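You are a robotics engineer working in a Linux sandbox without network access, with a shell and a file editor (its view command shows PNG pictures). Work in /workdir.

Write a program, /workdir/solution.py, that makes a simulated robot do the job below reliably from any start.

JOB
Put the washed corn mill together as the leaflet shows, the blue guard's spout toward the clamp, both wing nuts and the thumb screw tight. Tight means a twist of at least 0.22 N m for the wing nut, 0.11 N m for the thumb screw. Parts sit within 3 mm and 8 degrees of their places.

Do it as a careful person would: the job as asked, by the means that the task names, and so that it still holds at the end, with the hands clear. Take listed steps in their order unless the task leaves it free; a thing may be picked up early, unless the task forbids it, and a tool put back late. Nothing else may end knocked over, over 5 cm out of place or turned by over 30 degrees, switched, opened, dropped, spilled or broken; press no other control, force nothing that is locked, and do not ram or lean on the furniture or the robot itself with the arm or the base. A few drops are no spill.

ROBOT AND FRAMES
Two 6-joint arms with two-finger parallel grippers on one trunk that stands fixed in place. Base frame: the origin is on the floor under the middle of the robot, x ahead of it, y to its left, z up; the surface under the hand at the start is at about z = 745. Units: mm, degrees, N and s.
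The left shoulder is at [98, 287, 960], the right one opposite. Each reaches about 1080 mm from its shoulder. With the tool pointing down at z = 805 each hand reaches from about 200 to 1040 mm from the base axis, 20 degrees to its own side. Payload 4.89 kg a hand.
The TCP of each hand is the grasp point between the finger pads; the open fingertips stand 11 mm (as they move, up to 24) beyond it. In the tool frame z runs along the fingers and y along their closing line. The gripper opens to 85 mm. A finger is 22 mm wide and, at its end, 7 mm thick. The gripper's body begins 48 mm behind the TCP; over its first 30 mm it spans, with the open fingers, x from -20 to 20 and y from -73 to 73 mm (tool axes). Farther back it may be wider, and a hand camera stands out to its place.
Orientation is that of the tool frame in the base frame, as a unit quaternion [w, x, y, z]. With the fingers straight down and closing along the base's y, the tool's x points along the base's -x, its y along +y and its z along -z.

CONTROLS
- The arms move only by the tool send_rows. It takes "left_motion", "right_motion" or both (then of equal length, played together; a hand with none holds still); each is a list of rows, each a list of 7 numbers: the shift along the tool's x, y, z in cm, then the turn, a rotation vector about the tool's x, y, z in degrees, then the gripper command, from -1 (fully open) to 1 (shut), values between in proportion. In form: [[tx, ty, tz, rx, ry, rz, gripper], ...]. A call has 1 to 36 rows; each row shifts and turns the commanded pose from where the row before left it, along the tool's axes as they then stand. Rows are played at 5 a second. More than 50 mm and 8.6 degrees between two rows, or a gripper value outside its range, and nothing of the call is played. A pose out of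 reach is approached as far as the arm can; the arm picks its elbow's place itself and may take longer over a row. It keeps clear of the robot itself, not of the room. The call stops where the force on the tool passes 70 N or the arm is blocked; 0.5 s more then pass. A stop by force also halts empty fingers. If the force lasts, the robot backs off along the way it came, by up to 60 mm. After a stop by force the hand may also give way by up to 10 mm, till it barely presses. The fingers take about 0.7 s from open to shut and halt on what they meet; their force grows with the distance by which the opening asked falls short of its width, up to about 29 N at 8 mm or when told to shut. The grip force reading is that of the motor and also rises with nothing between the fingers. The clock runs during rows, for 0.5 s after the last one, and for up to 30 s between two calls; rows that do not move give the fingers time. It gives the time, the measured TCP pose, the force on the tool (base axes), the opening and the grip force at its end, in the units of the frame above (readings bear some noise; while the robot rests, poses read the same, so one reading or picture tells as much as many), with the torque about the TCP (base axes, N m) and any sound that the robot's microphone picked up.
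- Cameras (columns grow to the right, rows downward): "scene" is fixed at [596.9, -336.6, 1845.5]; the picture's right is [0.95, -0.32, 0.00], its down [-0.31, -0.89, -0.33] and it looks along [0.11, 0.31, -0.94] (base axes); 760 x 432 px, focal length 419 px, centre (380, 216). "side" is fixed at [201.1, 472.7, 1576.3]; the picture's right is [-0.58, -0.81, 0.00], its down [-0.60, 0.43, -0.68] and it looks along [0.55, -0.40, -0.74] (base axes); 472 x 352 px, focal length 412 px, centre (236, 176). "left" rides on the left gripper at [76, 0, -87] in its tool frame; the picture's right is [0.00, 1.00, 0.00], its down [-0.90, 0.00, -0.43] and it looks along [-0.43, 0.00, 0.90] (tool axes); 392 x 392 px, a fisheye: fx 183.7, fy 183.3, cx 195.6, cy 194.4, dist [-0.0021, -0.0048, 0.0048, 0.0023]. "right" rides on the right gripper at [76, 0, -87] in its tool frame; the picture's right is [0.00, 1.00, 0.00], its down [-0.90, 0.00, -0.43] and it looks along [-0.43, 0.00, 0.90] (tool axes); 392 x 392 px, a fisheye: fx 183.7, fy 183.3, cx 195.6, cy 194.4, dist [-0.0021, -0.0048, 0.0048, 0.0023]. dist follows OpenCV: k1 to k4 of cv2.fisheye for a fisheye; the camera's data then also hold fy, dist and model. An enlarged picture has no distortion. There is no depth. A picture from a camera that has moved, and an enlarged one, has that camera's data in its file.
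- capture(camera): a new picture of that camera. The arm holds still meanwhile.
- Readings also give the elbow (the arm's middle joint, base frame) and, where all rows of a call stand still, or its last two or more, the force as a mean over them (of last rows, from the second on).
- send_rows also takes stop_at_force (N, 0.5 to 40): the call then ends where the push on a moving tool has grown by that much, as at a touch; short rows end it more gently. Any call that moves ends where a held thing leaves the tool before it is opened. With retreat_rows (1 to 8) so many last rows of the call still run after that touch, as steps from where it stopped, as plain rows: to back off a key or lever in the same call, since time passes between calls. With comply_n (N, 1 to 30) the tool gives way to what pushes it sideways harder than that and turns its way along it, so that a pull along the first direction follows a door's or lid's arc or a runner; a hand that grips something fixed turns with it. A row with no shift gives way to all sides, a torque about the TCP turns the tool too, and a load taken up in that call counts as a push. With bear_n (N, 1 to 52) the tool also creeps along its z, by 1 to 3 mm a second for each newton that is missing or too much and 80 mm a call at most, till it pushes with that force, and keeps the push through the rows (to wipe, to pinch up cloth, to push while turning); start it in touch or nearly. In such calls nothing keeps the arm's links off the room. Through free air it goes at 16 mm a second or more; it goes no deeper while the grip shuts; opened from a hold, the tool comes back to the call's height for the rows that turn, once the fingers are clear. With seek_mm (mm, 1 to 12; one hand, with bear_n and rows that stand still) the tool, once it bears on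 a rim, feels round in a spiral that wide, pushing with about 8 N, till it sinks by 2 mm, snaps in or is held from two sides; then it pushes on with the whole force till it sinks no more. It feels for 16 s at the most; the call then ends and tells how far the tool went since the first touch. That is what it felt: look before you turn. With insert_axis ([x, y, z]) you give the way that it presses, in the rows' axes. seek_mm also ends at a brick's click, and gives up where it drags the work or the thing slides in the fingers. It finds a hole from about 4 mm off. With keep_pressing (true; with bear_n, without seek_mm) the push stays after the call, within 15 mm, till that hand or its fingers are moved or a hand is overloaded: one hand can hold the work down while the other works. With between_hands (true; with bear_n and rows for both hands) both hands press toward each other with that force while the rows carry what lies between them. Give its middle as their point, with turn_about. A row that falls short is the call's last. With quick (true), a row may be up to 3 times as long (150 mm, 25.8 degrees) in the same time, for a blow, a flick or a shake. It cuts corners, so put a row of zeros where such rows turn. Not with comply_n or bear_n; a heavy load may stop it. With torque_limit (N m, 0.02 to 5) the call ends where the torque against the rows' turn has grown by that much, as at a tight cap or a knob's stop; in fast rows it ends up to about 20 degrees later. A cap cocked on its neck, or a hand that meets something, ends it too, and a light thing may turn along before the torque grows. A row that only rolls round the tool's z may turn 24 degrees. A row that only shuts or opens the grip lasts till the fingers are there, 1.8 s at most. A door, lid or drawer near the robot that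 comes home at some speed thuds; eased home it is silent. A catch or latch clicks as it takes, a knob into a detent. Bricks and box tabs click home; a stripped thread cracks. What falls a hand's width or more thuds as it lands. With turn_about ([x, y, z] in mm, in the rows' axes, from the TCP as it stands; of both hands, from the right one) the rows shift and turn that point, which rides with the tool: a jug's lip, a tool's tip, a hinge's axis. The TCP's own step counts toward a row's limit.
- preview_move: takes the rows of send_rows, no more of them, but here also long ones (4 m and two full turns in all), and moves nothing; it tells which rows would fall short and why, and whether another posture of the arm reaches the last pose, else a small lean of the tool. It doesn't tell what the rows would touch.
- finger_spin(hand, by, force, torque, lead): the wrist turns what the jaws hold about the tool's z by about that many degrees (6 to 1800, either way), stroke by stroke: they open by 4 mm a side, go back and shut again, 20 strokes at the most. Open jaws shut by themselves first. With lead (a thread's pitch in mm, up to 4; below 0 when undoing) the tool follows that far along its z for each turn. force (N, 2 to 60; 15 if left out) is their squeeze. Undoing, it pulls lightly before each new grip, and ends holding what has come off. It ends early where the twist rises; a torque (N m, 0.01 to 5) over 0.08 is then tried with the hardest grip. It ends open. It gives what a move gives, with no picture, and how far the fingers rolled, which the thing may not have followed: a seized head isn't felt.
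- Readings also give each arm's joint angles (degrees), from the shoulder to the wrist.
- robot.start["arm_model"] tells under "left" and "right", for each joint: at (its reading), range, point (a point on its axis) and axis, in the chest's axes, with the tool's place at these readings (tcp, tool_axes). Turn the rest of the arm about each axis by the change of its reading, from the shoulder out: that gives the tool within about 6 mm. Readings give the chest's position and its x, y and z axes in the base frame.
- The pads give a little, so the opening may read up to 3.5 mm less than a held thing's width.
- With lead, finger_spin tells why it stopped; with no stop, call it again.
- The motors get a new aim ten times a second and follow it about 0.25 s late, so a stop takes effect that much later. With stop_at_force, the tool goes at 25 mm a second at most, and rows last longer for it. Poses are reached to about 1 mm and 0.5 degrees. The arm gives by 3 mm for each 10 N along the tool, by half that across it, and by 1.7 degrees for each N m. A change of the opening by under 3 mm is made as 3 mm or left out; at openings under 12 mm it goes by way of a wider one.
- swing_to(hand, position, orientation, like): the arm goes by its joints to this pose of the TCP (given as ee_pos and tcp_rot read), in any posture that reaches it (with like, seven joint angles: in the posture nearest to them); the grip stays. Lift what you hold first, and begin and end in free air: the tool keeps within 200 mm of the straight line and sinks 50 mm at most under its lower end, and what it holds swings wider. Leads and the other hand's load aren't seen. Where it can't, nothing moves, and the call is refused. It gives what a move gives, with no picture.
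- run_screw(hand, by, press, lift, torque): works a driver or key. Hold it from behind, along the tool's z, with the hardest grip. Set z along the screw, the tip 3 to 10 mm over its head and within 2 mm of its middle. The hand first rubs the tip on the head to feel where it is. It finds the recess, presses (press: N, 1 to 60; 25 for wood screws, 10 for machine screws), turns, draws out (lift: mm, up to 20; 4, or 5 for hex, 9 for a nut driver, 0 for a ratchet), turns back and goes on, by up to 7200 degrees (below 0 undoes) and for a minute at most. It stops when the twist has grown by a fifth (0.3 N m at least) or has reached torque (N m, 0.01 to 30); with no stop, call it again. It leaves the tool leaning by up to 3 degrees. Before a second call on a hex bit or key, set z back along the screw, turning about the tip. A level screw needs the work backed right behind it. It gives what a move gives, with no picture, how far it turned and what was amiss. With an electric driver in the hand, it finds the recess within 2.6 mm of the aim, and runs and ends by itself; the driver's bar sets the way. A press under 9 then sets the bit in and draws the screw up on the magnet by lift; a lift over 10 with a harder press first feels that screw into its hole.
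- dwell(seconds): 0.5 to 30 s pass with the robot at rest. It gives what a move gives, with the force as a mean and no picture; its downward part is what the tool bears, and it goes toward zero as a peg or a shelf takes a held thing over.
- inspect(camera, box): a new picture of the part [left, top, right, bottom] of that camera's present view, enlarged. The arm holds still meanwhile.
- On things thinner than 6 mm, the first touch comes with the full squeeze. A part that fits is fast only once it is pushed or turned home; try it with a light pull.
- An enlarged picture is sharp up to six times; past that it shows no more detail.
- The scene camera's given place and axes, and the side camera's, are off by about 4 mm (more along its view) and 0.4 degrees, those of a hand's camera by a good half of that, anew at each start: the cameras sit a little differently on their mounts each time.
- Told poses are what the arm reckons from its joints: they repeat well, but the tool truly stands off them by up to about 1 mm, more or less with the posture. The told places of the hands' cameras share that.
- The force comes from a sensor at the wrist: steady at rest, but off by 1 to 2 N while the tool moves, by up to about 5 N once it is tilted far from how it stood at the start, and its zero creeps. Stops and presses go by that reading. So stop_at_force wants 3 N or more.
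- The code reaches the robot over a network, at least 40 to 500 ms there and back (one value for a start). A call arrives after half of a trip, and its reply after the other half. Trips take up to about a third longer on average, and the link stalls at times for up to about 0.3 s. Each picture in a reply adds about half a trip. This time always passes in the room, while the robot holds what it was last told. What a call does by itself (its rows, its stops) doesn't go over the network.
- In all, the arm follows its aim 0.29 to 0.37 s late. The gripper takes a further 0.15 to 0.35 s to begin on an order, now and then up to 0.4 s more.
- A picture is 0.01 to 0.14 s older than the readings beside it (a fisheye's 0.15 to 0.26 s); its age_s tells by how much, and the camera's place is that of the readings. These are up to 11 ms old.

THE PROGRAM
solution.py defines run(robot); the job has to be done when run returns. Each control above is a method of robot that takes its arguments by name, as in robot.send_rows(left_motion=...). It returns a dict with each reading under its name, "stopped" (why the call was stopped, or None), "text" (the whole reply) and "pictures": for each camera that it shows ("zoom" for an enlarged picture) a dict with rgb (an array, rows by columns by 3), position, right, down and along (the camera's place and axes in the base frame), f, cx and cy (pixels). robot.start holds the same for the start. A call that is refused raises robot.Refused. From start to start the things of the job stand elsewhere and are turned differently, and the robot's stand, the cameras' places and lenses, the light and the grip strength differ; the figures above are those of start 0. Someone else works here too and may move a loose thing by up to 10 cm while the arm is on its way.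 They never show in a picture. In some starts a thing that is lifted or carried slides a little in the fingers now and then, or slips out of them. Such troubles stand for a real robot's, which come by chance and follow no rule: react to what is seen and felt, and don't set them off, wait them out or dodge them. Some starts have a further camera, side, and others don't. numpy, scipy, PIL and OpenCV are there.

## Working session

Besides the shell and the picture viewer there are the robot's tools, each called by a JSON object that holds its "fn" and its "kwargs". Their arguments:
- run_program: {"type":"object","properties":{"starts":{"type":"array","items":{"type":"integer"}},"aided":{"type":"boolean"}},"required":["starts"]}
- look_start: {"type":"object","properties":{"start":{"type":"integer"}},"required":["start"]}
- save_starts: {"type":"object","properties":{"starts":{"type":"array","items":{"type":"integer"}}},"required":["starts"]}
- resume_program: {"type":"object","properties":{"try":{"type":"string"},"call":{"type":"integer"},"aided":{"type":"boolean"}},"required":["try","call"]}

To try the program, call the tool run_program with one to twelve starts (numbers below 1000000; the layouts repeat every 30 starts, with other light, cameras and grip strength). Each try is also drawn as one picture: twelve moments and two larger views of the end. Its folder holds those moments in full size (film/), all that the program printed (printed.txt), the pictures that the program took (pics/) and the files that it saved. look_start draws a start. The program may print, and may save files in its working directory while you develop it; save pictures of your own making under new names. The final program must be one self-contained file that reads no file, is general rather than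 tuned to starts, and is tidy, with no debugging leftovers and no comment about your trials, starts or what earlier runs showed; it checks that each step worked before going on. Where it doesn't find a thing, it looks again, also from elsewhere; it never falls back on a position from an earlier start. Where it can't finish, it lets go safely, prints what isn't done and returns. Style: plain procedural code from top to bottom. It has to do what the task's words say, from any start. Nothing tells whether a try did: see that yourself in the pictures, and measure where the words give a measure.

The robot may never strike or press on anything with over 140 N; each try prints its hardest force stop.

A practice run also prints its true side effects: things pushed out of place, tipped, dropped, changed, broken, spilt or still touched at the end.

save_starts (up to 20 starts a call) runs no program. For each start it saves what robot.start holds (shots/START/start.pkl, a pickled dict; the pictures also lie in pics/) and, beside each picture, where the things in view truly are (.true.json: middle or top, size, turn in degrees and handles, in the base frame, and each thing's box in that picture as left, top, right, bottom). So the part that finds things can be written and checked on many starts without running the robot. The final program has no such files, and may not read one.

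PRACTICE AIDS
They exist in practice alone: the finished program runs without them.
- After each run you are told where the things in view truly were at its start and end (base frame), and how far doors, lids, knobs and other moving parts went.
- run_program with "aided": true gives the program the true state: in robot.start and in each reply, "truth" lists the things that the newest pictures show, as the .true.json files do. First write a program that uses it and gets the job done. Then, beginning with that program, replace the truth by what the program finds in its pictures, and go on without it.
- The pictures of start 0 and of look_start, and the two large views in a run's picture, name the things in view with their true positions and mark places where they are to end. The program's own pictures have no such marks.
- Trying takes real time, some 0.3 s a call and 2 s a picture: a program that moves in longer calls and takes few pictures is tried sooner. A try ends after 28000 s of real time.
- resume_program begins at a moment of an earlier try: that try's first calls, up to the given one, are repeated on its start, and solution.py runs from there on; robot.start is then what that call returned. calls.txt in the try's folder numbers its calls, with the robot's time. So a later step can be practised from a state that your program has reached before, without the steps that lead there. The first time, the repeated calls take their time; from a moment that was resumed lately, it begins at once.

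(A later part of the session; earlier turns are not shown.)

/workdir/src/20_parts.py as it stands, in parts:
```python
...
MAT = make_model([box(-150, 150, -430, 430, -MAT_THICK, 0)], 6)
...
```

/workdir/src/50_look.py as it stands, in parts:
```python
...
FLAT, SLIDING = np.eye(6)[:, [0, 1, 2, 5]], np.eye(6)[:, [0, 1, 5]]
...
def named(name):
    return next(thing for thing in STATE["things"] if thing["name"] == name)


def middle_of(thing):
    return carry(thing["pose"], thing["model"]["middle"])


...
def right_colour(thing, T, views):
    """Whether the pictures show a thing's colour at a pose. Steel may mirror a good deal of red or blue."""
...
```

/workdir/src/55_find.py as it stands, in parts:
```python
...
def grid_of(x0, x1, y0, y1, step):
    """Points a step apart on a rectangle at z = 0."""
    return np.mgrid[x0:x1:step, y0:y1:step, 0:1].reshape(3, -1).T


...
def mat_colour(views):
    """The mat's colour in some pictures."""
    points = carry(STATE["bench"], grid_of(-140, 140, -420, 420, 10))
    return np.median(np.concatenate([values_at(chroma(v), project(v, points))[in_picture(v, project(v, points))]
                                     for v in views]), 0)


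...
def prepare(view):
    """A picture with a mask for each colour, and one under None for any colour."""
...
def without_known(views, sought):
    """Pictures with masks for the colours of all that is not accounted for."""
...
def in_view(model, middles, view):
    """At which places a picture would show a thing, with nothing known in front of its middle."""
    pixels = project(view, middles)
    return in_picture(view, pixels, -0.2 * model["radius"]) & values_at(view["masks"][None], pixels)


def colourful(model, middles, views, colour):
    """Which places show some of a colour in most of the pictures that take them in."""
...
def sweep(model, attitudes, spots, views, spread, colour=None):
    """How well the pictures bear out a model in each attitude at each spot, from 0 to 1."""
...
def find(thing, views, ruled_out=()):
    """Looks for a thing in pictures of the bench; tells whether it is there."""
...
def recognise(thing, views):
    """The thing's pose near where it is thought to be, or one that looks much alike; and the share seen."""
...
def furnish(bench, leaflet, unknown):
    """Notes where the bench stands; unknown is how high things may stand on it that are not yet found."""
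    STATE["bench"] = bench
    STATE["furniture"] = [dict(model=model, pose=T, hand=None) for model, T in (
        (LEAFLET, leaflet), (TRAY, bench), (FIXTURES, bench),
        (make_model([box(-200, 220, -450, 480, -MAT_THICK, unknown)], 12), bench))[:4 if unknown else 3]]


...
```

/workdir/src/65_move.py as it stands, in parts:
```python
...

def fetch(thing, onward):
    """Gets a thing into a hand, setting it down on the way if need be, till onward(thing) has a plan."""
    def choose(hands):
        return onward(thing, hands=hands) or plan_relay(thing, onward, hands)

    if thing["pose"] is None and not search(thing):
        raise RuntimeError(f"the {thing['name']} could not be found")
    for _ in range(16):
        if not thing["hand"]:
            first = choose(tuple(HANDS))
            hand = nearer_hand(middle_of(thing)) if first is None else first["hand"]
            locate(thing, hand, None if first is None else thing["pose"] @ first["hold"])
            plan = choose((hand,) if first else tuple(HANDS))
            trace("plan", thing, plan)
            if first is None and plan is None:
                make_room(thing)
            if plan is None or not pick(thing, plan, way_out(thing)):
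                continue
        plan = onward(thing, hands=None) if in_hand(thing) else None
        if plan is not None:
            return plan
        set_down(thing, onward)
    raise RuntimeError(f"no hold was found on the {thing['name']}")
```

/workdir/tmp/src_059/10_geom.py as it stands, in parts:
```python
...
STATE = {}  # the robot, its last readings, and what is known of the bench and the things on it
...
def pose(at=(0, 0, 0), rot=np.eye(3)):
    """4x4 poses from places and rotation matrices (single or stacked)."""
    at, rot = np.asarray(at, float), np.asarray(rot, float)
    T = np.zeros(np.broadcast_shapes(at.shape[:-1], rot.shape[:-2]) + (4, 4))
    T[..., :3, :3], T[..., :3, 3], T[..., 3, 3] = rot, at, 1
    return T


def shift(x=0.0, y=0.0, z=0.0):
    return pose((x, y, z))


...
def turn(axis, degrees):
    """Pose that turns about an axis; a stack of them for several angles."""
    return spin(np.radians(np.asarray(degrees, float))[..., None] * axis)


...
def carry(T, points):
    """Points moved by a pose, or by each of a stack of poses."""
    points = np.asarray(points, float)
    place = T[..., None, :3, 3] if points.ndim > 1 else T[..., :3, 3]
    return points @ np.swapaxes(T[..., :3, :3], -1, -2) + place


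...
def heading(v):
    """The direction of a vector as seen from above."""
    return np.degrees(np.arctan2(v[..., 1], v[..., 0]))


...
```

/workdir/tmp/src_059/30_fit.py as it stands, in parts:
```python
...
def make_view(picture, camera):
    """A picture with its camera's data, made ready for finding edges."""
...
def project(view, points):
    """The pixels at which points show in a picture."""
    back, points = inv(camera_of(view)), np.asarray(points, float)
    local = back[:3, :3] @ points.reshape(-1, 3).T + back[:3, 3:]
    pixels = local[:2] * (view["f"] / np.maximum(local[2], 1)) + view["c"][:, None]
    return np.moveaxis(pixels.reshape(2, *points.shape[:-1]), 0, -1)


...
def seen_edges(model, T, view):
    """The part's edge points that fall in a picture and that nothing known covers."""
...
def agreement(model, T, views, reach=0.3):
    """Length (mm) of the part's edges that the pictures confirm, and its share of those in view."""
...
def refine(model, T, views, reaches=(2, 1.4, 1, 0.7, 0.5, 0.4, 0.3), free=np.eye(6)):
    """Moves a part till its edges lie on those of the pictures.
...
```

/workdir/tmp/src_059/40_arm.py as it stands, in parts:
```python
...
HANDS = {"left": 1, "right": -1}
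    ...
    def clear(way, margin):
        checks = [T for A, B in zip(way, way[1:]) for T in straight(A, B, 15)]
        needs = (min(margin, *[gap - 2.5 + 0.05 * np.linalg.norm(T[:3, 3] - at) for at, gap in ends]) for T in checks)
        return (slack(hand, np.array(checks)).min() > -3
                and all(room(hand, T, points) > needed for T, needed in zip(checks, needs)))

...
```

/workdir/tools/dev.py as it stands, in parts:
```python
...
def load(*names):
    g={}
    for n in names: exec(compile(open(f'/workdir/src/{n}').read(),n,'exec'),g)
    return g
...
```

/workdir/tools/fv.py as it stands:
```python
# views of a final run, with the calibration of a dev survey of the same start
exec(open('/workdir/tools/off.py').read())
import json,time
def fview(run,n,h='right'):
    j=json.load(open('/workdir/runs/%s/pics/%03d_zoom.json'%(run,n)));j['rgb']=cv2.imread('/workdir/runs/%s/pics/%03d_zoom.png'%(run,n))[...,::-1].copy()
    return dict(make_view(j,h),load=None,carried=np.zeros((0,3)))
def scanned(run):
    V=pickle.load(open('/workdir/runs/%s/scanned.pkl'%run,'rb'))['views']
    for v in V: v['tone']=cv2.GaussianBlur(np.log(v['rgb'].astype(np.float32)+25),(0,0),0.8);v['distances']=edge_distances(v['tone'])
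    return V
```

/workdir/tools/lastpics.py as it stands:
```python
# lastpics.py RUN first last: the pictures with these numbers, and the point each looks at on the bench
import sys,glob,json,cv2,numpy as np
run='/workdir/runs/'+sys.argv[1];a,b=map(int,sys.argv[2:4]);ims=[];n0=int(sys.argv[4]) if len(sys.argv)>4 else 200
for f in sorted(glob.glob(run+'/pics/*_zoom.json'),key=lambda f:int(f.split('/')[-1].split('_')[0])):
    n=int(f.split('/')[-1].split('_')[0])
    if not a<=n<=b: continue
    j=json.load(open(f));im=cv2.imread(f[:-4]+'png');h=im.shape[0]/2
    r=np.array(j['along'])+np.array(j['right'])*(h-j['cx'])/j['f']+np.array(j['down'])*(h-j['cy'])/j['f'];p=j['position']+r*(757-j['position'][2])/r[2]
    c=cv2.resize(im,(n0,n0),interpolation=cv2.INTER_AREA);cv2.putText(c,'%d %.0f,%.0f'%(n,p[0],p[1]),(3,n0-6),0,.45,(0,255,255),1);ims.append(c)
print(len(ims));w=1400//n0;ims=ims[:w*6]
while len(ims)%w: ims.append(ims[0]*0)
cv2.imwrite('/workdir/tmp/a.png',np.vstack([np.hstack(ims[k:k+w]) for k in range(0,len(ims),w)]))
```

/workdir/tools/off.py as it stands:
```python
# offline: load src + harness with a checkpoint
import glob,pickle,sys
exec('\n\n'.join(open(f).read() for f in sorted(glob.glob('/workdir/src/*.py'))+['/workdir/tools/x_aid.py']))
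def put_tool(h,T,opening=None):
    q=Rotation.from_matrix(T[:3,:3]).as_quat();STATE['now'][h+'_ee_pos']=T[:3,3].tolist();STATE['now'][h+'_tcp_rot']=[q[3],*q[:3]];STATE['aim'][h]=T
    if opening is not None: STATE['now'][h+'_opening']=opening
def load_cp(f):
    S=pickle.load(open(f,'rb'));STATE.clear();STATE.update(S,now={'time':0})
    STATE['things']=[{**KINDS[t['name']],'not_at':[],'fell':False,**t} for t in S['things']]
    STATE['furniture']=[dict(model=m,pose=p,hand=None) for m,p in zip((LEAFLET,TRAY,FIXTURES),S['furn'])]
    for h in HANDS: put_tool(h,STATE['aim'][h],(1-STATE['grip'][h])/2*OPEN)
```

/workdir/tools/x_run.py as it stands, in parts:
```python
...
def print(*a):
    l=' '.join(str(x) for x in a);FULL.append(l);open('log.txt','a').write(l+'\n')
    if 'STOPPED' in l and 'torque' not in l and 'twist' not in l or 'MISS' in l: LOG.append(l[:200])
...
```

```bash
cd /workdir && cat > tmp/g1.py <<'EOF'
exec(open('/workdir/tools/fv.py').read())
load_cp('runs/050_start77/cp_05.pkl');STATE['loud']=1;t=named('spring');print(middle_of(t),STATE['bench'][:3,3],heading(STATE['bench'][:3,0]),STATE['mat colour']);true=middle_of(t);t['pose']=None
ims=[]
for a,b in ((488,490),(492,494),(552,554),(556,558)):
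    V=without_known([fview('061_start137',a),fview('061_start137',b)],t)
    print(a,b,[in_view(t['model'],true[None],v) for v in V],[project(v,true).round() for v in V],V[0]['rgb'].shape,colourful(t['model'],true[None],V,'green'))
    print('FOUND',find(t,V));t['pose']=None
    for v in V:
        im=v['rgb'].copy();im[v['masks']['green']]=(0,255,255);im[~v['masks'][None]]//=2;ims.append(cv2.resize(im[...,::-1],(350,350)))
cv2.imwrite('/workdir/tmp/a.png',np.vstack([np.hstack(ims[:4]),np.hstack(ims[4:])]))
EOF
./py tmp/g1.py; ./py - <<'EOF'
import re
s=open('/workdir/src/65_move.py').read();i=s.index('def fetch');print(s[i:i+2600])
EOF
ls runs/0[3-9]*_start{20,50,80,110} -d 2>/dev/null; ls runs | grep -E "_start(20|50|80|110)$"; diff tmp/src_059/55_find.py src/55_find.py | head -150
```

```text
[ 872.35 -560.44  760.2 ] [ 815.88 -189.59  754.13] 0.12266252843551904 {'left': array([ 0.37, -0.03], dtype=float32), 'right': array([ 0.36, -0.03], dtype=float32)}
488 490 [array([ True]), array([ True])] [array([ 58., 275.]), array([ 78., 272.])] (392, 392, 3) [ True]
   0.0 merit   spring [ 871.32 -558.    754.71] yaw 7.2 tilt 0.0 score 0.71 share 0.66 aloft -5.4
FOUND True
492 494 [array([ True]), array([ True])] [array([19., 60.]), array([21., 41.])] (392, 392, 3) [ True]
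   0.0 merit   spring [ 869.87 -557.69  760.96] yaw 44.1 tilt 0.0 score 0.70 share 0.75 aloft 0.8
FOUND True
552 554 [array([ True]), array([ True])] [array([ 58., 276.]), array([ 79., 264.])] (392, 392, 3) [ True]
   0.0 merit   spring [ 871.15 -558.32  754.23] yaw -24.6 tilt 0.0 score 0.66 share 0.62 aloft -5.9
   0.0 merit   spring [ 867.91 -555.38  760.83] yaw -138.9 tilt 85.5 score 0.43 share 0.40 aloft -4.4
FOUND True
556 558 [array([ True]), array([ True])] [array([18., 62.]), array([21., 41.])] (392, 392, 3) [ True]
   0.0 merit   spring [ 869.75 -557.01  761.81] yaw 8.6 tilt 0.0 score 0.68 share 0.75 aloft 1.7
FOUND True
def fetch(thing, onward):
    """Gets a thing into a hand, setting it down on the way if need be, till onward(thing) has a plan."""
    def choose(hands):
        return onward(thing, hands=hands) or plan_relay(thing, onward, hands)

    if thing["pose"] is None and not search(thing):
        raise RuntimeError(f"the {thing['name']} could not be found")
    for _ in range(16):
        if not thing["hand"]:
            first = choose(tuple(HANDS))
            hand = nearer_hand(middle_of(thing)) if first is None else first["hand"]
            locate(thing, hand, None if first is None else thing["pose"] @ first["hold"])
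            plan = choose((hand,) if first else tuple(HANDS))
            trace("plan", thing, plan)
            if first is None and plan is None:
                make_room(thing)
            if plan is None or not pick(thing, plan, way_out(thing)):
                continue
        plan = onward(thing, hands=None) if in_hand(thing) else None
        if plan is not None:
            return plan
        set_down(thing, onward)
    raise RuntimeError(f"no hold was found on the {thing['name']}")

runs/046_start20
046_start20
26,30d25
< def chroma(view):
<     """A picture's colours, in the terms of the palette."""
<     return view["tone"][..., [0, 2]] - view["tone"][..., 1:2]
< 
< 
37a33,39
> def stencil(view, points):
>     """A mask of the part of a picture that closely set points cover."""
>     pixels, marks = project(view, points), np.zeros(view["rgb"].shape[:2], np.uint8)
>     marks[tuple(pixels[in_picture(view, pixels, 0)].astype(int).T[::-1])] = 1
>     return cv2.morphologyEx(marks, cv2.MORPH_CLOSE, np.ones((11, 11))) > 0
> 
> 
39,43c41,42
<     """A picture with a mask for each colour."""
<     tints = chroma(view) - STATE["mat colour"].get(view["camera"], 0)
<     colours = cdist(tints.reshape(-1, 2), list(PALETTE.values())).argmin(1).reshape(tints.shape[:2])
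<     masks = {name: colours == k for k, name in enumerate(PALETTE)}
<     grey = cv2.cvtColor(view["rgb"], cv2.COLOR_RGB2GRAY)
---
>     """A picture with a mask for each colour, and one under None for any colour."""
>     masks, grey = colours_of(view), cv2.cvtColor(view["rgb"], cv2.COLOR_RGB2GRAY)
44a44
>     odd &= ~stencil(view, carry(STATE["bench"], MAT_RIM))
47c47
<     return dict(view, masks={**masks, None: np.ones_like(colours, bool)})
---
>     return dict(view, masks={**masks, None: np.ones_like(odd)})
50c50
< def blot_out(thing, views, colours=tuple(PALETTE)):
---
> def blot_out(thing, views, colours=(*PALETTE, None)):
53,54c53
<         pixels, known = project(view, placed(thing, "hull")), np.zeros(view["rgb"].shape[:2], np.uint8)
<         known[tuple(pixels[in_picture(view, pixels, 0)].astype(int).T[::-1])] = 1
---
>         known = stencil(view, placed(thing, "hull"))
56c55
<             view["masks"][colour] &= cv2.morphologyEx(known, cv2.MORPH_CLOSE, np.ones((11, 11))) == 0
---
>             view["masks"][colour] &= ~known
68a68,73
> def in_view(model, middles, view):
>     """At which places a picture would show a thing, with nothing known in front of its middle."""
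>     pixels = project(view, middles)
>     return in_picture(view, pixels, -0.2 * model["radius"]) & values_at(view["masks"][None], pixels)
> 
> 
73,74c78
<         pixels = project(view, middles)
<         near = in_picture(view, pixels, -0.2 * model["radius"])
---
>         near = in_view(model, middles, view)
79c83
<             votes += near & (values_at(blurred, pixels) > min(0.07, 1.6 / model["radius"]))
---
>             votes += near & (values_at(blurred, project(view, middles)) > min(0.07, 1.6 / model["radius"]))
97c101
<         near = np.flatnonzero(in_picture(view, project(view, middles), -0.2 * model["radius"]))
---
>         near = np.flatnonzero(in_view(model, middles, view))
124,125c128,129
< def guesses(thing, views, spread, count):
<     """The likeliest poses of a thing that lies somewhere on the bench."""
---
> def guesses(thing, views, spread, count, ruled_out):
>     """The likeliest poses of a thing that lies somewhere on the bench, save at the places ruled out."""
141c145
<     for place in thing["not_at"]:
---
>     for place in ruled_out:
152c156
< def find(thing, views):
---
> def find(thing, views, ruled_out=()):
156c160
<     for T in guesses(thing, views, spread, 8):
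---
>     for T in guesses(thing, views, spread, 8, ruled_out):
167d170
<         blot_out(thing, views)
170a174,199
> def recognise(thing, views):
>     """The thing's pose near where it is thought to be, or one that looks much alike; and the share seen."""
>     model, middle, found = thing["model"], thing["model"]["middle"], []
>     doubt = 1 if thing["fell"] else 0.9  # only a fall is likely to have turned it over
>     for other in [UPRIGHT, *thing["mistakes"]]:
>         guess = dict(thing, pose=thing["pose"] @ about(middle, other), pieces=pieces_of(thing))
>         T, share = track(guess, views, CLOSING_IN[1:], 2.5)
>         if thing["fold"] < 24 and thing["name"] != "body":
>             T, share = track(dict(guess, pose=twirl(guess, T, views)), views, CLOSING_IN[2:])
>         length = agreement(model, T, covered(views, guess))[0]
>         found.append((length * (1 - 0.25 / max(share, 0.05)) * (doubt if found else 1), T, share))
>         trace("option", thing, T, length, share)
>     return max(found, key=lambda option: option[0])[1:]
> 
> 
> def confirm(thing, needed, hand=None, facing=None):
>     """Measures a thing's pose from close by; tells whether it is there, with the needed share of its edges."""
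>     views = look_at(hand or nearer_hand(middle_of(thing)), thing, 2, facing)
>     T, share = recognise(thing, views)
>     trace("locate", thing, views, T, share)
>     if len(views) < 2 or share < needed or not right_colour(thing, T, views):
>         return False
>     thing["pose"] = grounded(thing, T, views)
>     return True
> 
> 
173,174c202,203
<     points = list(carry(STATE["bench"], np.c_[TILES, np.zeros(len(TILES))]))
<     if thing["pose"] is not None:
---
>     before, points = thing["pose"], list(carry(STATE["bench"], np.c_[TILES, np.zeros(len(TILES))]))
>     if before is not None:
177,180c206,214
<     for skew in (0, 120):
<         for point in points:
<             if find(thing, without_known(scan(point, skew), thing)):
<                 return True
---
>     for skew, needed, places in ((0, 0.42, points[:1]), (0, 0.36, points), (120, SEEN, points)):
>         ruled_out = []
>         for point in places:
>             views, enough = without_known(scan(point, skew), thing), len(ruled_out) + 2
>             while len(ruled_out) < enough and find(thing, views, ruled_out):
>                 if confirm(thing, needed):
>                     return True
>                 ruled_out.append(middle_of(thing))
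>                 thing["pose"] = before
183a218,223
> def locate(thing, hand, facing=None):
>     """Measures how a thing lies now, and searches for it if it isn't where it was."""
>     if not (confirm(thing, 0.47, hand, facing) or search(thing) or confirm(thing, SEEN)):
>         raise RuntimeError(f"the {thing['name']} could not be found")
> 
> 
226a267
>     blot_out(body, views)
230,232c271,276
<     missed = [thing for thing in STATE["things"][1:] if not find(thing, views)]
<     for thing in missed:
<         search(thing)
---
>     for thing in STATE["things"][1:]:
>         if find(thing, views):
>             blot_out(thing, views)
>     for thing in STATE["things"]:
>         if thing["pose"] is None:
>             search(thing)
```

```bash
cd /workdir && ls runs/061_start137/pics | head -40 | tr '\n' ' '; grep -n "^MAT\b\|^MAT_\|^TRAY\|^FIXTURES\|^LEAFLET\|^TABLE" -A2 src/20_parts.py; grep -n "def closeness" -A16 src/30_fit.py; grep -n "def edge_distances" -A18 src/30_fit.py; grep -n "def make_view" -A14 src/30_fit.py; grep -n "def refine" -A22 src/30_fit.py;  grep -n "def agreement" -A14 src/30_fit.py; grep -n "def edge_offsets" -A30 src/30_fit.py
```

```text
000_left.json 000_left.png 000_right.json 000_right.png 000_scene.json 000_scene.png 000_side.json 000_side.png 003_zoom.json 003_zoom.png 007_zoom.json 007_zoom.png 008_zoom.json 008_zoom.png 011_zoom.json 011_zoom.png 012_zoom.json 012_zoom.png 016_zoom.json 016_zoom.png 020_zoom.json 020_zoom.png 021_zoom.json 021_zoom.png 024_zoom.json 024_zoom.png 025_zoom.json 025_zoom.png 028_scene.json 028_scene.png 031_zoom.json 031_zoom.png 033_zoom.json 033_zoom.png 035_zoom.json 035_zoom.png 038_zoom.json 038_zoom.png 040_zoom.json 040_zoom.png 164:MAT_HALF, MAT_THICK = np.array([150, 430]), 9
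165:TABLE_TOP = 745
166:MAT = make_model([box(-150, 150, -430, 430, -MAT_THICK, 0)], 6)
167:MAT_RIM = skin_of([box(x - 3, x + 3, -430, 430, -MAT_THICK, 0) for x in (-150, 150)]
168-                  + [box(-150, 150, y - 3, y + 3, -MAT_THICK, 0) for y in (-430, 430)], 3)
169-# The stands and pegs on the mat, the tray beside it and the leaflet are only there to be kept clear of.
170:FIXTURES = make_model([lathe([(7, 0), (20, 0, 4), (20, 24, 4), (7, 24)], shift(100, -210)),
171-                       lathe([(4.5, 0), (15, 0, 4), (15, 14, 4), (4.5, 14)], shift(100, -280)),
172-                       *[rod(3.5, 0, 14, shift(-110, y)) for y in (330, 390)],
--
177:TRAY = make_model([box(20, 335, -720, -462, -MAT_THICK, 75)], 6)
178:LEAFLET = make_model([box(0, 3, -210, 210, 0, 297, turn(Y, 29.5))], 4)
171:def closeness(model, k, T, pixels, view, spread):
172-    """How near (0 to 1) the edge points k come to a picture's edges; pixels has them at poses much like T."""
173-    at, along = model["at"][k], model["along"][k]
174-    scale = scale_of(view, carry(T, model["middle"]))
175-    way = np.round(heading(project(view, carry(T, at + along)) - project(view, carry(T, at))) / 22.5 + 4).astype(int)
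176-    gaps = values_at(view["distances"], pixels, way % 8) / (4 * spread * scale)
177-    return np.where(in_picture(view, pixels), np.exp(-gaps), 0.3).mean(-1)
178-
179-
180-def jiggle(model, T, views, size):
181-    """Draws a pose that is about size mm off toward the pictures' edges, by random trials that close in."""
182-    chance = np.random.default_rng(0)
183-    for spread in np.geomspace(size, 0.9, 7):
184-        moves = chance.normal(size=(250, 6)) * spread * np.repeat([0.6, 1 / model["radius"]], 3)
185-        poses, scores = T @ about_middle(model, moves), np.zeros(len(moves))
186-        for view in views:
187-            k = seen_edges(model, T, view)
11:def edge_distances(tone):
12-    """For eight directions across an edge: each pixel's distance (in quarters) to the nearest such edge."""
13-    gx, gy = (cv2.Sobel(tone, cv2.CV_32F, *order) for order in ((1, 0), (0, 1)))
14-    edges = cv2.Canny((gx * 250).astype(np.int16), (gy * 250).astype(np.int16), 50, 90, L2gradient=True) > 0
15-    across = np.degrees(np.arctan2(2 * (gx * gy).sum(-1), (gx * gx - gy * gy).sum(-1))) / 2
16-    layers = [1 - np.uint8(edges & (abs(wrap(across - a, 180)) < 20)) for a in np.arange(8) * 22.5]
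17-    return np.dstack([np.uint8(cv2.distanceTransform(layer, cv2.DIST_L2, 3).clip(0, 63) * 4) for layer in layers])
18-
19-
20-def make_view(picture, camera):
21-    """A picture with its camera's data, made ready for finding edges."""
22-    rot = np.array([picture["right"], picture["down"], picture["along"]], float).T
23-    told = pose(picture["position"], Rotation.from_matrix(rot).as_matrix())
24-    tone = cv2.GaussianBlur(np.log(picture["rgb"].astype(np.float32) + 25), (0, 0), 0.8)
25-    return dict(camera=camera, told=told, f=picture["f"], c=np.array([picture["cx"], picture["cy"]]) - 0.5,
26-                rgb=picture["rgb"], tone=tone, distances=edge_distances(tone), cover=np.zeros((0, 3)), fingers=None)
27-
28-
29-def project(view, points):
20:def make_view(picture, camera):
21-    """A picture with its camera's data, made ready for finding edges."""
22-    rot = np.array([picture["right"], picture["down"], picture["along"]], float).T
23-    told = pose(picture["position"], Rotation.from_matrix(rot).as_matrix())
24-    tone = cv2.GaussianBlur(np.log(picture["rgb"].astype(np.float32) + 25), (0, 0), 0.8)
25-    return dict(camera=camera, told=told, f=picture["f"], c=np.array([picture["cx"], picture["cy"]]) - 0.5,
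26-                rgb=picture["rgb"], tone=tone, distances=edge_distances(tone), cover=np.zeros((0, 3)), fingers=None)
27-
28-
29-def project(view, points):
30-    """The pixels at which points show in a picture."""
31-    back, points = inv(camera_of(view)), np.asarray(points, float)
32-    local = back[:3, :3] @ points.reshape(-1, 3).T + back[:3, 3:]
33-    pixels = local[:2] * (view["f"] / np.maximum(local[2], 1)) + view["c"][:, None]
34-    return np.moveaxis(pixels.reshape(2, *points.shape[:-1]), 0, -1)
151:def refine(model, T, views, reaches=(2, 1.4, 1, 0.7, 0.5, 0.4, 0.3), free=np.eye(6)):
152-    """Moves a part till its edges lie on those of the pictures.
153-
154-    free: columns are the allowed motions (shift, then turn about its middle) in base axes."""
155-    for round_, reach in enumerate(reaches):
156-        if round_ % 3 == 0:
157-            seen = [seen_edges(model, T, view) for view in views]
158-        middle = carry(T, model["middle"])
159-        rows, gaps, weights = [np.zeros((0, 6))], [[]], [[]]
160-        for view, k in zip(views, seen):
161-            if len(k):
162-                points, side, offset, merit = edge_offsets(model, T, view, k, reach)
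163-                rows.append(np.c_[side, np.cross(points - middle, side) / model["radius"]])
164-                gaps.append(offset)
165-                weights.append(merit ** 0.5)
166-        move = free @ robust_step(np.concatenate(rows) @ free, np.concatenate(gaps), np.concatenate(weights), reach)
167-        T = pose(move[:3]) @ about(middle, spin(move[3:] / model["radius"])) @ T
168-    return T
169-
170-
171-def closeness(model, k, T, pixels, view, spread):
172-    """How near (0 to 1) the edge points k come to a picture's edges; pixels has them at poses much like T."""
173-    at, along = model["at"][k], model["along"][k]
131:def agreement(model, T, views, reach=0.3):
132-    """Length (mm) of the part's edges that the pictures confirm, and its share of those in view."""
133-    found = total = 0
134-    for view in views:
135-        k = seen_edges(model, T, view)
136-        if len(k):
137-            found += edge_offsets(model, T, view, k, reach)[3].sum()
138-            total += len(k)
139-    return found * 1.2 * model["step"], found / max(total, 1)
140-
141-
142-def robust_step(J, gap, weight, reach):
143-    """Weighted least squares that pays little heed to gaps which don't fit the rest."""
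144-    w = weight
145-    for _ in range(4):
103:def edge_offsets(model, T, view, k, reach):
104-    """For each edge point: how far (mm) the best picture edge lies to its side, and how clear it is."""
105-    points = carry(T, model["at"][k])
106-    ray = points - camera_of(view)[:3, 3]
107-    along = model["along"][k] @ T[:3, :3].T
108-    side = unit(np.cross(along, ray))
109-    pixel = project(view, points)
110-    tangent = unit(project(view, points + 0.1 * along) - pixel)
111-    normal = tangent[:, ::-1] * [-1, 1]
112-    gain = np.sum((project(view, points + 0.1 * side) - pixel) * normal, 1) / 0.1
113-    n = int(np.clip(2 * reach * np.median(np.abs(gain)), 3, 40)) + 2
114-    steps = np.arange(-n, n + 1)
115-    grid = pixel[:, None] + steps[:, None] * normal[:, None]
116-    lines = [cv2.remap(view["tone"], (grid + d * tangent[:, None]).astype(np.float32), None,
117-                       cv2.INTER_LINEAR, borderMode=cv2.BORDER_REPLICATE) for d in (-2.5, 0, 2.5)]
118-    line = sum(lines) / 3
119-    slope = np.linalg.norm(line[:, 2:] - line[:, :-2], axis=-1)
120-    slant = np.linalg.norm(lines[2] - lines[0], axis=-1)[:, 2:-2] * 0.4
121-    before, here, after = slope[:, :-2], slope[:, 1:-1], slope[:, 2:]
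122-    clear = np.clip((here - 1.5 * slant - 0.03) / 0.09, 0, 1) * ((here >= before) & (here > after))
123-    exact = steps[2:-2] + np.clip(0.5 * (before - after) / np.minimum(before - 2 * here + after, -1e-6), -1, 1)
124-    offset = exact / gain[:, None]
125-    spread = np.maximum(reach, 1.0 / np.abs(gain))[:, None]
126-    merit = clear * np.exp(-0.5 * (offset / spread) ** 2)
127-    best = np.arange(len(k)), np.argmax(merit * (1 + np.minimum(here, 0.5)), 1)
128-    return points, side, offset[best], merit[best]
129-
130-
131-def agreement(model, T, views, reach=0.3):
132-    """Length (mm) of the part's edges that the pictures confirm, and its share of those in view."""
133-    found = total = 0
```

```bash
cd /workdir && ./py tools/lastpics.py 061_start140 225 330 170; grep -n '"auger"' -A4 src/20_parts.py | head -30
```

```text
43
87:    "auger": kind(auger_solids(), 0.8, "steel", 24, [UPRIGHT, *ALONG_X @ turn(Z, np.arange(3) * 120)],
88-                  [pinch(100, 11.4, (9, 6, 4), (0, 90)), pinch(100, 13.5, (9, 6, 4), (-12, 12, 78, 102), cost=0.4),
89-                   pinch(100, 14.5, (6, 4), (-22, 22, 68, 112), cost=1), pinch(100, 15, (9, 6), (45, 135), cost=4),
90-                   pinch(55, 29.6, (7, 4), cost=2)], (90,),
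91-                  mistakes=tipped(60, 120, 180, 240, 300, axis=Z)),
--
136:STEPS = [step("auger", "body", shift(z=3), (0, 0, 87), 40, 88, 7, guided=40, push=10),
137-         step("ring burr", "body", shift(z=85), (0, 0, 87), 40, 54),
138:         step("hub burr", "auger", shift(z=90.5), (0, 0, 112), 28, 44, guided=9),
139-         step("guard", "body", shift(z=85), (0, 0, 87), 50, 54),
140:         step("thrust ring", "auger", shift(z=110), (0, 0, 122), 20, 25, guided=12),
141:         step("spring", "auger", shift(z=116), (0, 0, 125), 18, 19),
142:         step("cup", "auger", shift(z=129.5), (0, 0, 130), 15, 5),
143-         *[step("sleeve", "body", shift(0, y, 85), (0, y, 130), 22, 60, 20, guided=48) for y in STUDS],
144-         step("yoke", "body", shift(z=115), (0, 0, 130), 90, 30, guided=12),
145-         *[step("washer", "body", shift(0, y, 124.5), (0, y, 134), 18, 20, 6, guided=13) for y in STUDS],
146-         *[step("wing nut", "body", shift(0, y, 137), (0, y, 136), 18, 7) for y in STUDS],
```

View /workdir/tmp/a.png

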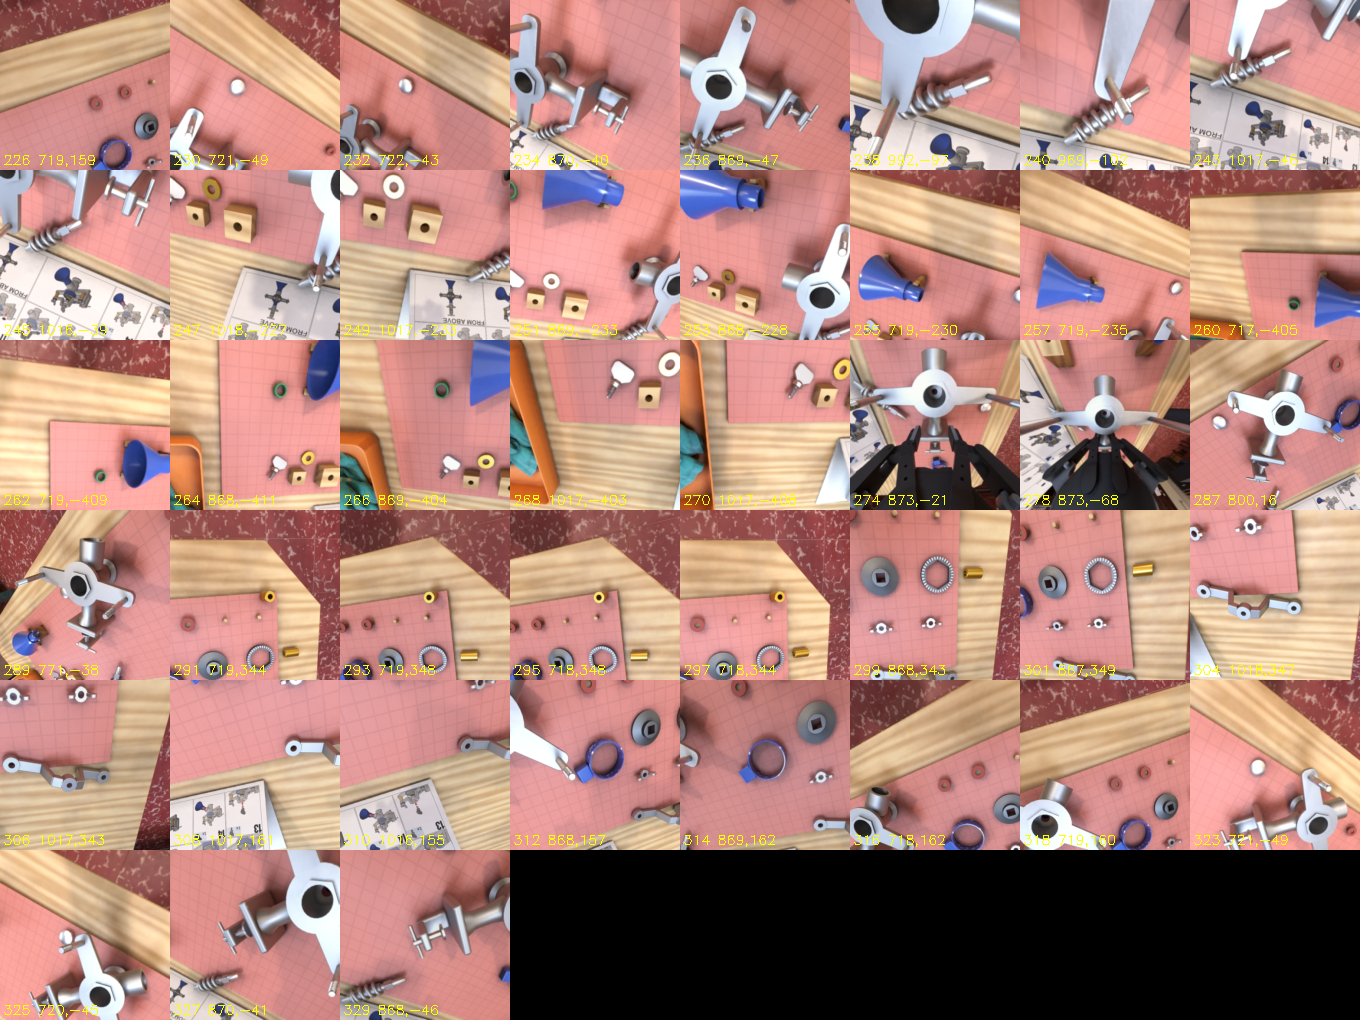

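```bash
cd /workdir && cat > tmp/mat.py <<'EOF'
exec(open('/workdir/tools/fv.py').read())
import os,re
def overview(run):
    d='/workdir/runs/%s/pics/'%run;Z_=sorted(int(os.path.basename(f).split('_')[0]) for f in glob.glob(d+'*_zoom.json'))
    sc=sorted(f for f in glob.glob(d+'*_scene.json') if '000_' not in f)[0]
    j=json.load(open(sc));j['rgb']=cv2.imread(sc[:-4]+'png')[...,::-1].copy()
    return [fview(run,Z_[0],'left'),fview(run,Z_[5],'right'),make_view(j,'scene')]
def fresh():
    STATE.clear();STATE.update(now={'time':0},mount=dict.fromkeys([*HANDS,'scene'],np.eye(4)),loud=0);STATE['mat colour']={};STATE['bench']=shift(850,0,754)
def draw(V,Ts,model=None):
    ims=[]
    for v in V:
        im=v['rgb'][...,::-1].copy()
        for T,c in zip(Ts,((0,255,0),(255,0,0),(0,255,255))):
            for p in project(v,carry(T,(model or MAT)['at'])): cv2.circle(im,tuple(int(x) for x in np.clip(p,-9999,9999)),0,c,-1)
        ims.append(cv2.resize(im,None,fx=432/im.shape[0],fy=432/im.shape[0]))
    return np.hstack(ims)
if __name__=='__main__' and len(sys.argv)>1 and sys.argv[1]=='one':
    fresh();V=overview('061_start137');spots=carry(STATE["bench"], grid_of(-300, 300, -450, 450, 8));yaws=np.arange(-24, 25, 1.5)
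    S=sweep(MAT,turn(Z,yaws),spots,[prepare(v) for v in V],6,None);Ts=[]
    for _ in range(5):
        i,j=np.unravel_index(S.argmax(),S.shape);T0=pose(spots[j])@turn(Z,yaws[i]);T=refine(MAT,T0,V,(10,8,6,4,3,3,2),SLIDING);Ts.append(T)
        print(S.max().round(3),spots[j],yaws[i],T[:3,3].round(),round(heading(T[:3,0]),1),[round(agreement(MAT,T,[v],2)[1],2) for v in V]);S[:,np.linalg.norm(spots-spots[j],axis=1)<30]=0
    cv2.imwrite('/workdir/tmp/b.png',draw(V,[Ts[0],shift(816,-190,754)]))
EOF
./py tmp/mat.py one
```

```text
0.619 [814. -90. 754.] 0.0 [814. -91. 754.] -0.2 [np.float64(0.68), np.float64(0.65), np.float64(0.22)]
0.615 [ 814. -186.  754.] 0.0 [ 814. -190.  754.] -0.2 [np.float64(0.66), np.float64(0.73), np.float64(0.18)]
0.589 [814. -42. 754.] 0.0 [815. -42. 754.] -0.2 [np.float64(0.59), np.float64(0.6), np.float64(0.24)]
0.588 [ 814. -218.  754.] 0.0 [ 814. -213.  754.] -0.2 [np.float64(0.61), np.float64(0.71), np.float64(0.19)]
0.57 [814.  46. 754.] 0.0 [815.  48. 754.] -0.1 [np.float64(0.57), np.float64(0.56), np.float64(0.17)]
```

View /workdir/tmp/b.png

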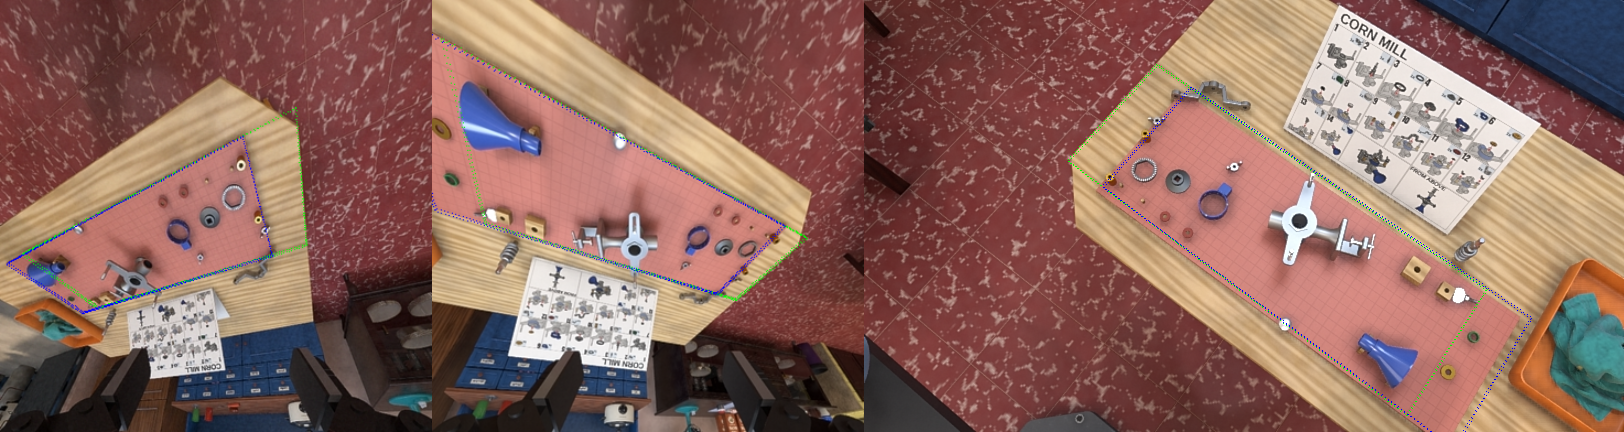

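```bash
cd /workdir && cat > tmp/g2.py <<'EOF'
exec(open('/workdir/tools/fv.py').read())
load_cp('runs/050_start77/cp_survey.pkl');STATE['loud']=1;t=named('auger')
for u in STATE['things']: u['pose']=None
named('body')['pose']=pose((796,4,754))@turn(Z,136)@pose(-named('body')['model']['middle']*[1,1,0])
STATE['mount']={h:np.eye(4) for h in STATE['mount']}
B=shift(865,-40,754);furnish(B,B@shift(150,0,-9),0);STATE['furniture'][0]['pose']=shift(5000)
ims=[]
for a,b,c,d in ((327,329,331,333),(396,398,400,402),(335,337,331,333)):
    V=[fview('061_start140',a),fview('061_start140',b)];STATE['mat colour']={h:mat_colour(V) for h in HANDS};print(STATE['mat colour'])
    V=without_known(V,t);ok=find(t,V);print('FOUND',ok)
    if not ok: continue
    W=[fview('061_start140',c),fview('061_start140',d)];T,s=recognise(t,W);print('REC',carry(T,t['model']['middle']),s,right_colour(t,T,W))
    for v in W:
        im=v['rgb'][...,::-1].copy();im=cv2.resize(im,None,fx=460/len(im),fy=460/len(im))
        for p in project(v,carry(T,t['model']['at'][seen_edges(t['model'],T,v)]))*460/len(v['rgb']): cv2.circle(im,tuple(int(x) for x in p),0,(0,255,0),-1)
        ims.append(im)
    t['pose']=None
cv2.imwrite('/workdir/tmp/a.png',np.hstack(ims[:3]))
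EOF
./py tmp/g2.py
```

```text
{'left': array([ 0.37, -0.02], dtype=float32), 'right': array([ 0.37, -0.02], dtype=float32)}
   0.0 merit   auger [1000.82  -89.82  766.05] yaw -145.4 tilt 87.9 score 0.49 share 0.34 aloft -3.6
   0.0 merit   auger [1021.94 -109.13  765.8 ] yaw 48.6 tilt 91.4 score 0.44 share 0.35 aloft -2.9
   0.0 merit   auger [1006.37  -98.97  767.57] yaw -173.1 tilt 66.1 score 0.42 share 0.29 aloft -18.1
   0.0 merit   auger [1022.48 -108.38  761.06] yaw 48.4 tilt 104.7 score 0.39 share 0.31 aloft -14.4
   0.0 merit   auger [1021.88 -109.83  765.48] yaw 46.5 tilt 92.2 score 0.41 share 0.35 aloft -3.3
   0.0 merit   auger [ 994.15 -104.48  810.91] yaw 3.3 tilt 0.0 score 0.18 share 0.15 aloft -10.1
FOUND True
REC [1002.3   -93.28  768.6 ] 0.4589561208809267 True
{'left': array([ 0.37, -0.02], dtype=float32), 'right': array([ 0.37, -0.02], dtype=float32)}
   0.0 merit   auger [1008.68  -93.21  759.26] yaw -135.6 tilt 89.4 score 0.46 share 0.34 aloft -9.8
   0.0 merit   auger [1022.69 -107.76  760.8 ] yaw 47.5 tilt 98.2 score 0.44 share 0.31 aloft -7.9
   0.0 merit   auger [1005.23  -95.3   765.12] yaw 176.6 tilt 66.7 score 0.43 share 0.27 aloft -20.0
   0.0 merit   auger [1019.96 -107.78  762.36] yaw 50.6 tilt 105.9 score 0.36 share 0.28 aloft -14.3
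   0.0 merit   auger [1034.79 -121.43  757.43] yaw 40.9 tilt 89.7 score 0.37 share 0.29 aloft -11.4
   0.0 merit   auger [ 994.99 -122.01  823.01] yaw -5.8 tilt 17.9 score 0.29 share 0.17 aloft 3.8
   0.0 merit   auger [1000.03  -90.93  768.74] yaw -132.5 tilt 88.6 score 0.47 share 0.34 aloft -0.6
FOUND True
REC [1002.33  -93.47  768.58] 0.49031372679532675 True
{'left': array([ 0.36, -0.02], dtype=float32), 'right': array([ 0.36, -0.02], dtype=float32)}
   0.0 merit   auger [1004.66  -92.52  760.99] yaw 45.8 tilt 87.2 score 0.48 share 0.31 aloft -9.4
   0.0 merit   auger [1021.98 -108.8   761.96] yaw 38.9 tilt 101.6 score 0.43 share 0.29 aloft -10.3
   0.0 merit   auger [1085.91   92.63  763.97] yaw -179.4 tilt 97.4 score 0.32 share 0.16 aloft -5.4
   0.0 merit   auger [1156.97  -41.75  755.81] yaw 126.3 tilt 96.1 score 0.32 share 0.18 aloft -13.3
   0.0 merit   auger [1075.23  -42.5   809.74] yaw 11.1 tilt 0.0 score 0.29 share 0.16 aloft -11.3
   0.0 merit   auger [1019.73 -108.31  763.8 ] yaw 40.7 tilt 106.3 score 0.43 share 0.26 aloft -13.3
   0.0 merit   auger [1097.53   93.41  762.1 ] yaw 33.1 tilt 86.3 score 0.30 share 0.14 aloft -8.6
   0.0 merit   auger [1178.73 -122.55  809.18] yaw -7.4 tilt 5.4 score 0.28 share 0.17 aloft -12.0
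FOUND True
REC [1002.73  -93.77  768.41] 0.42648556776118984 True
```

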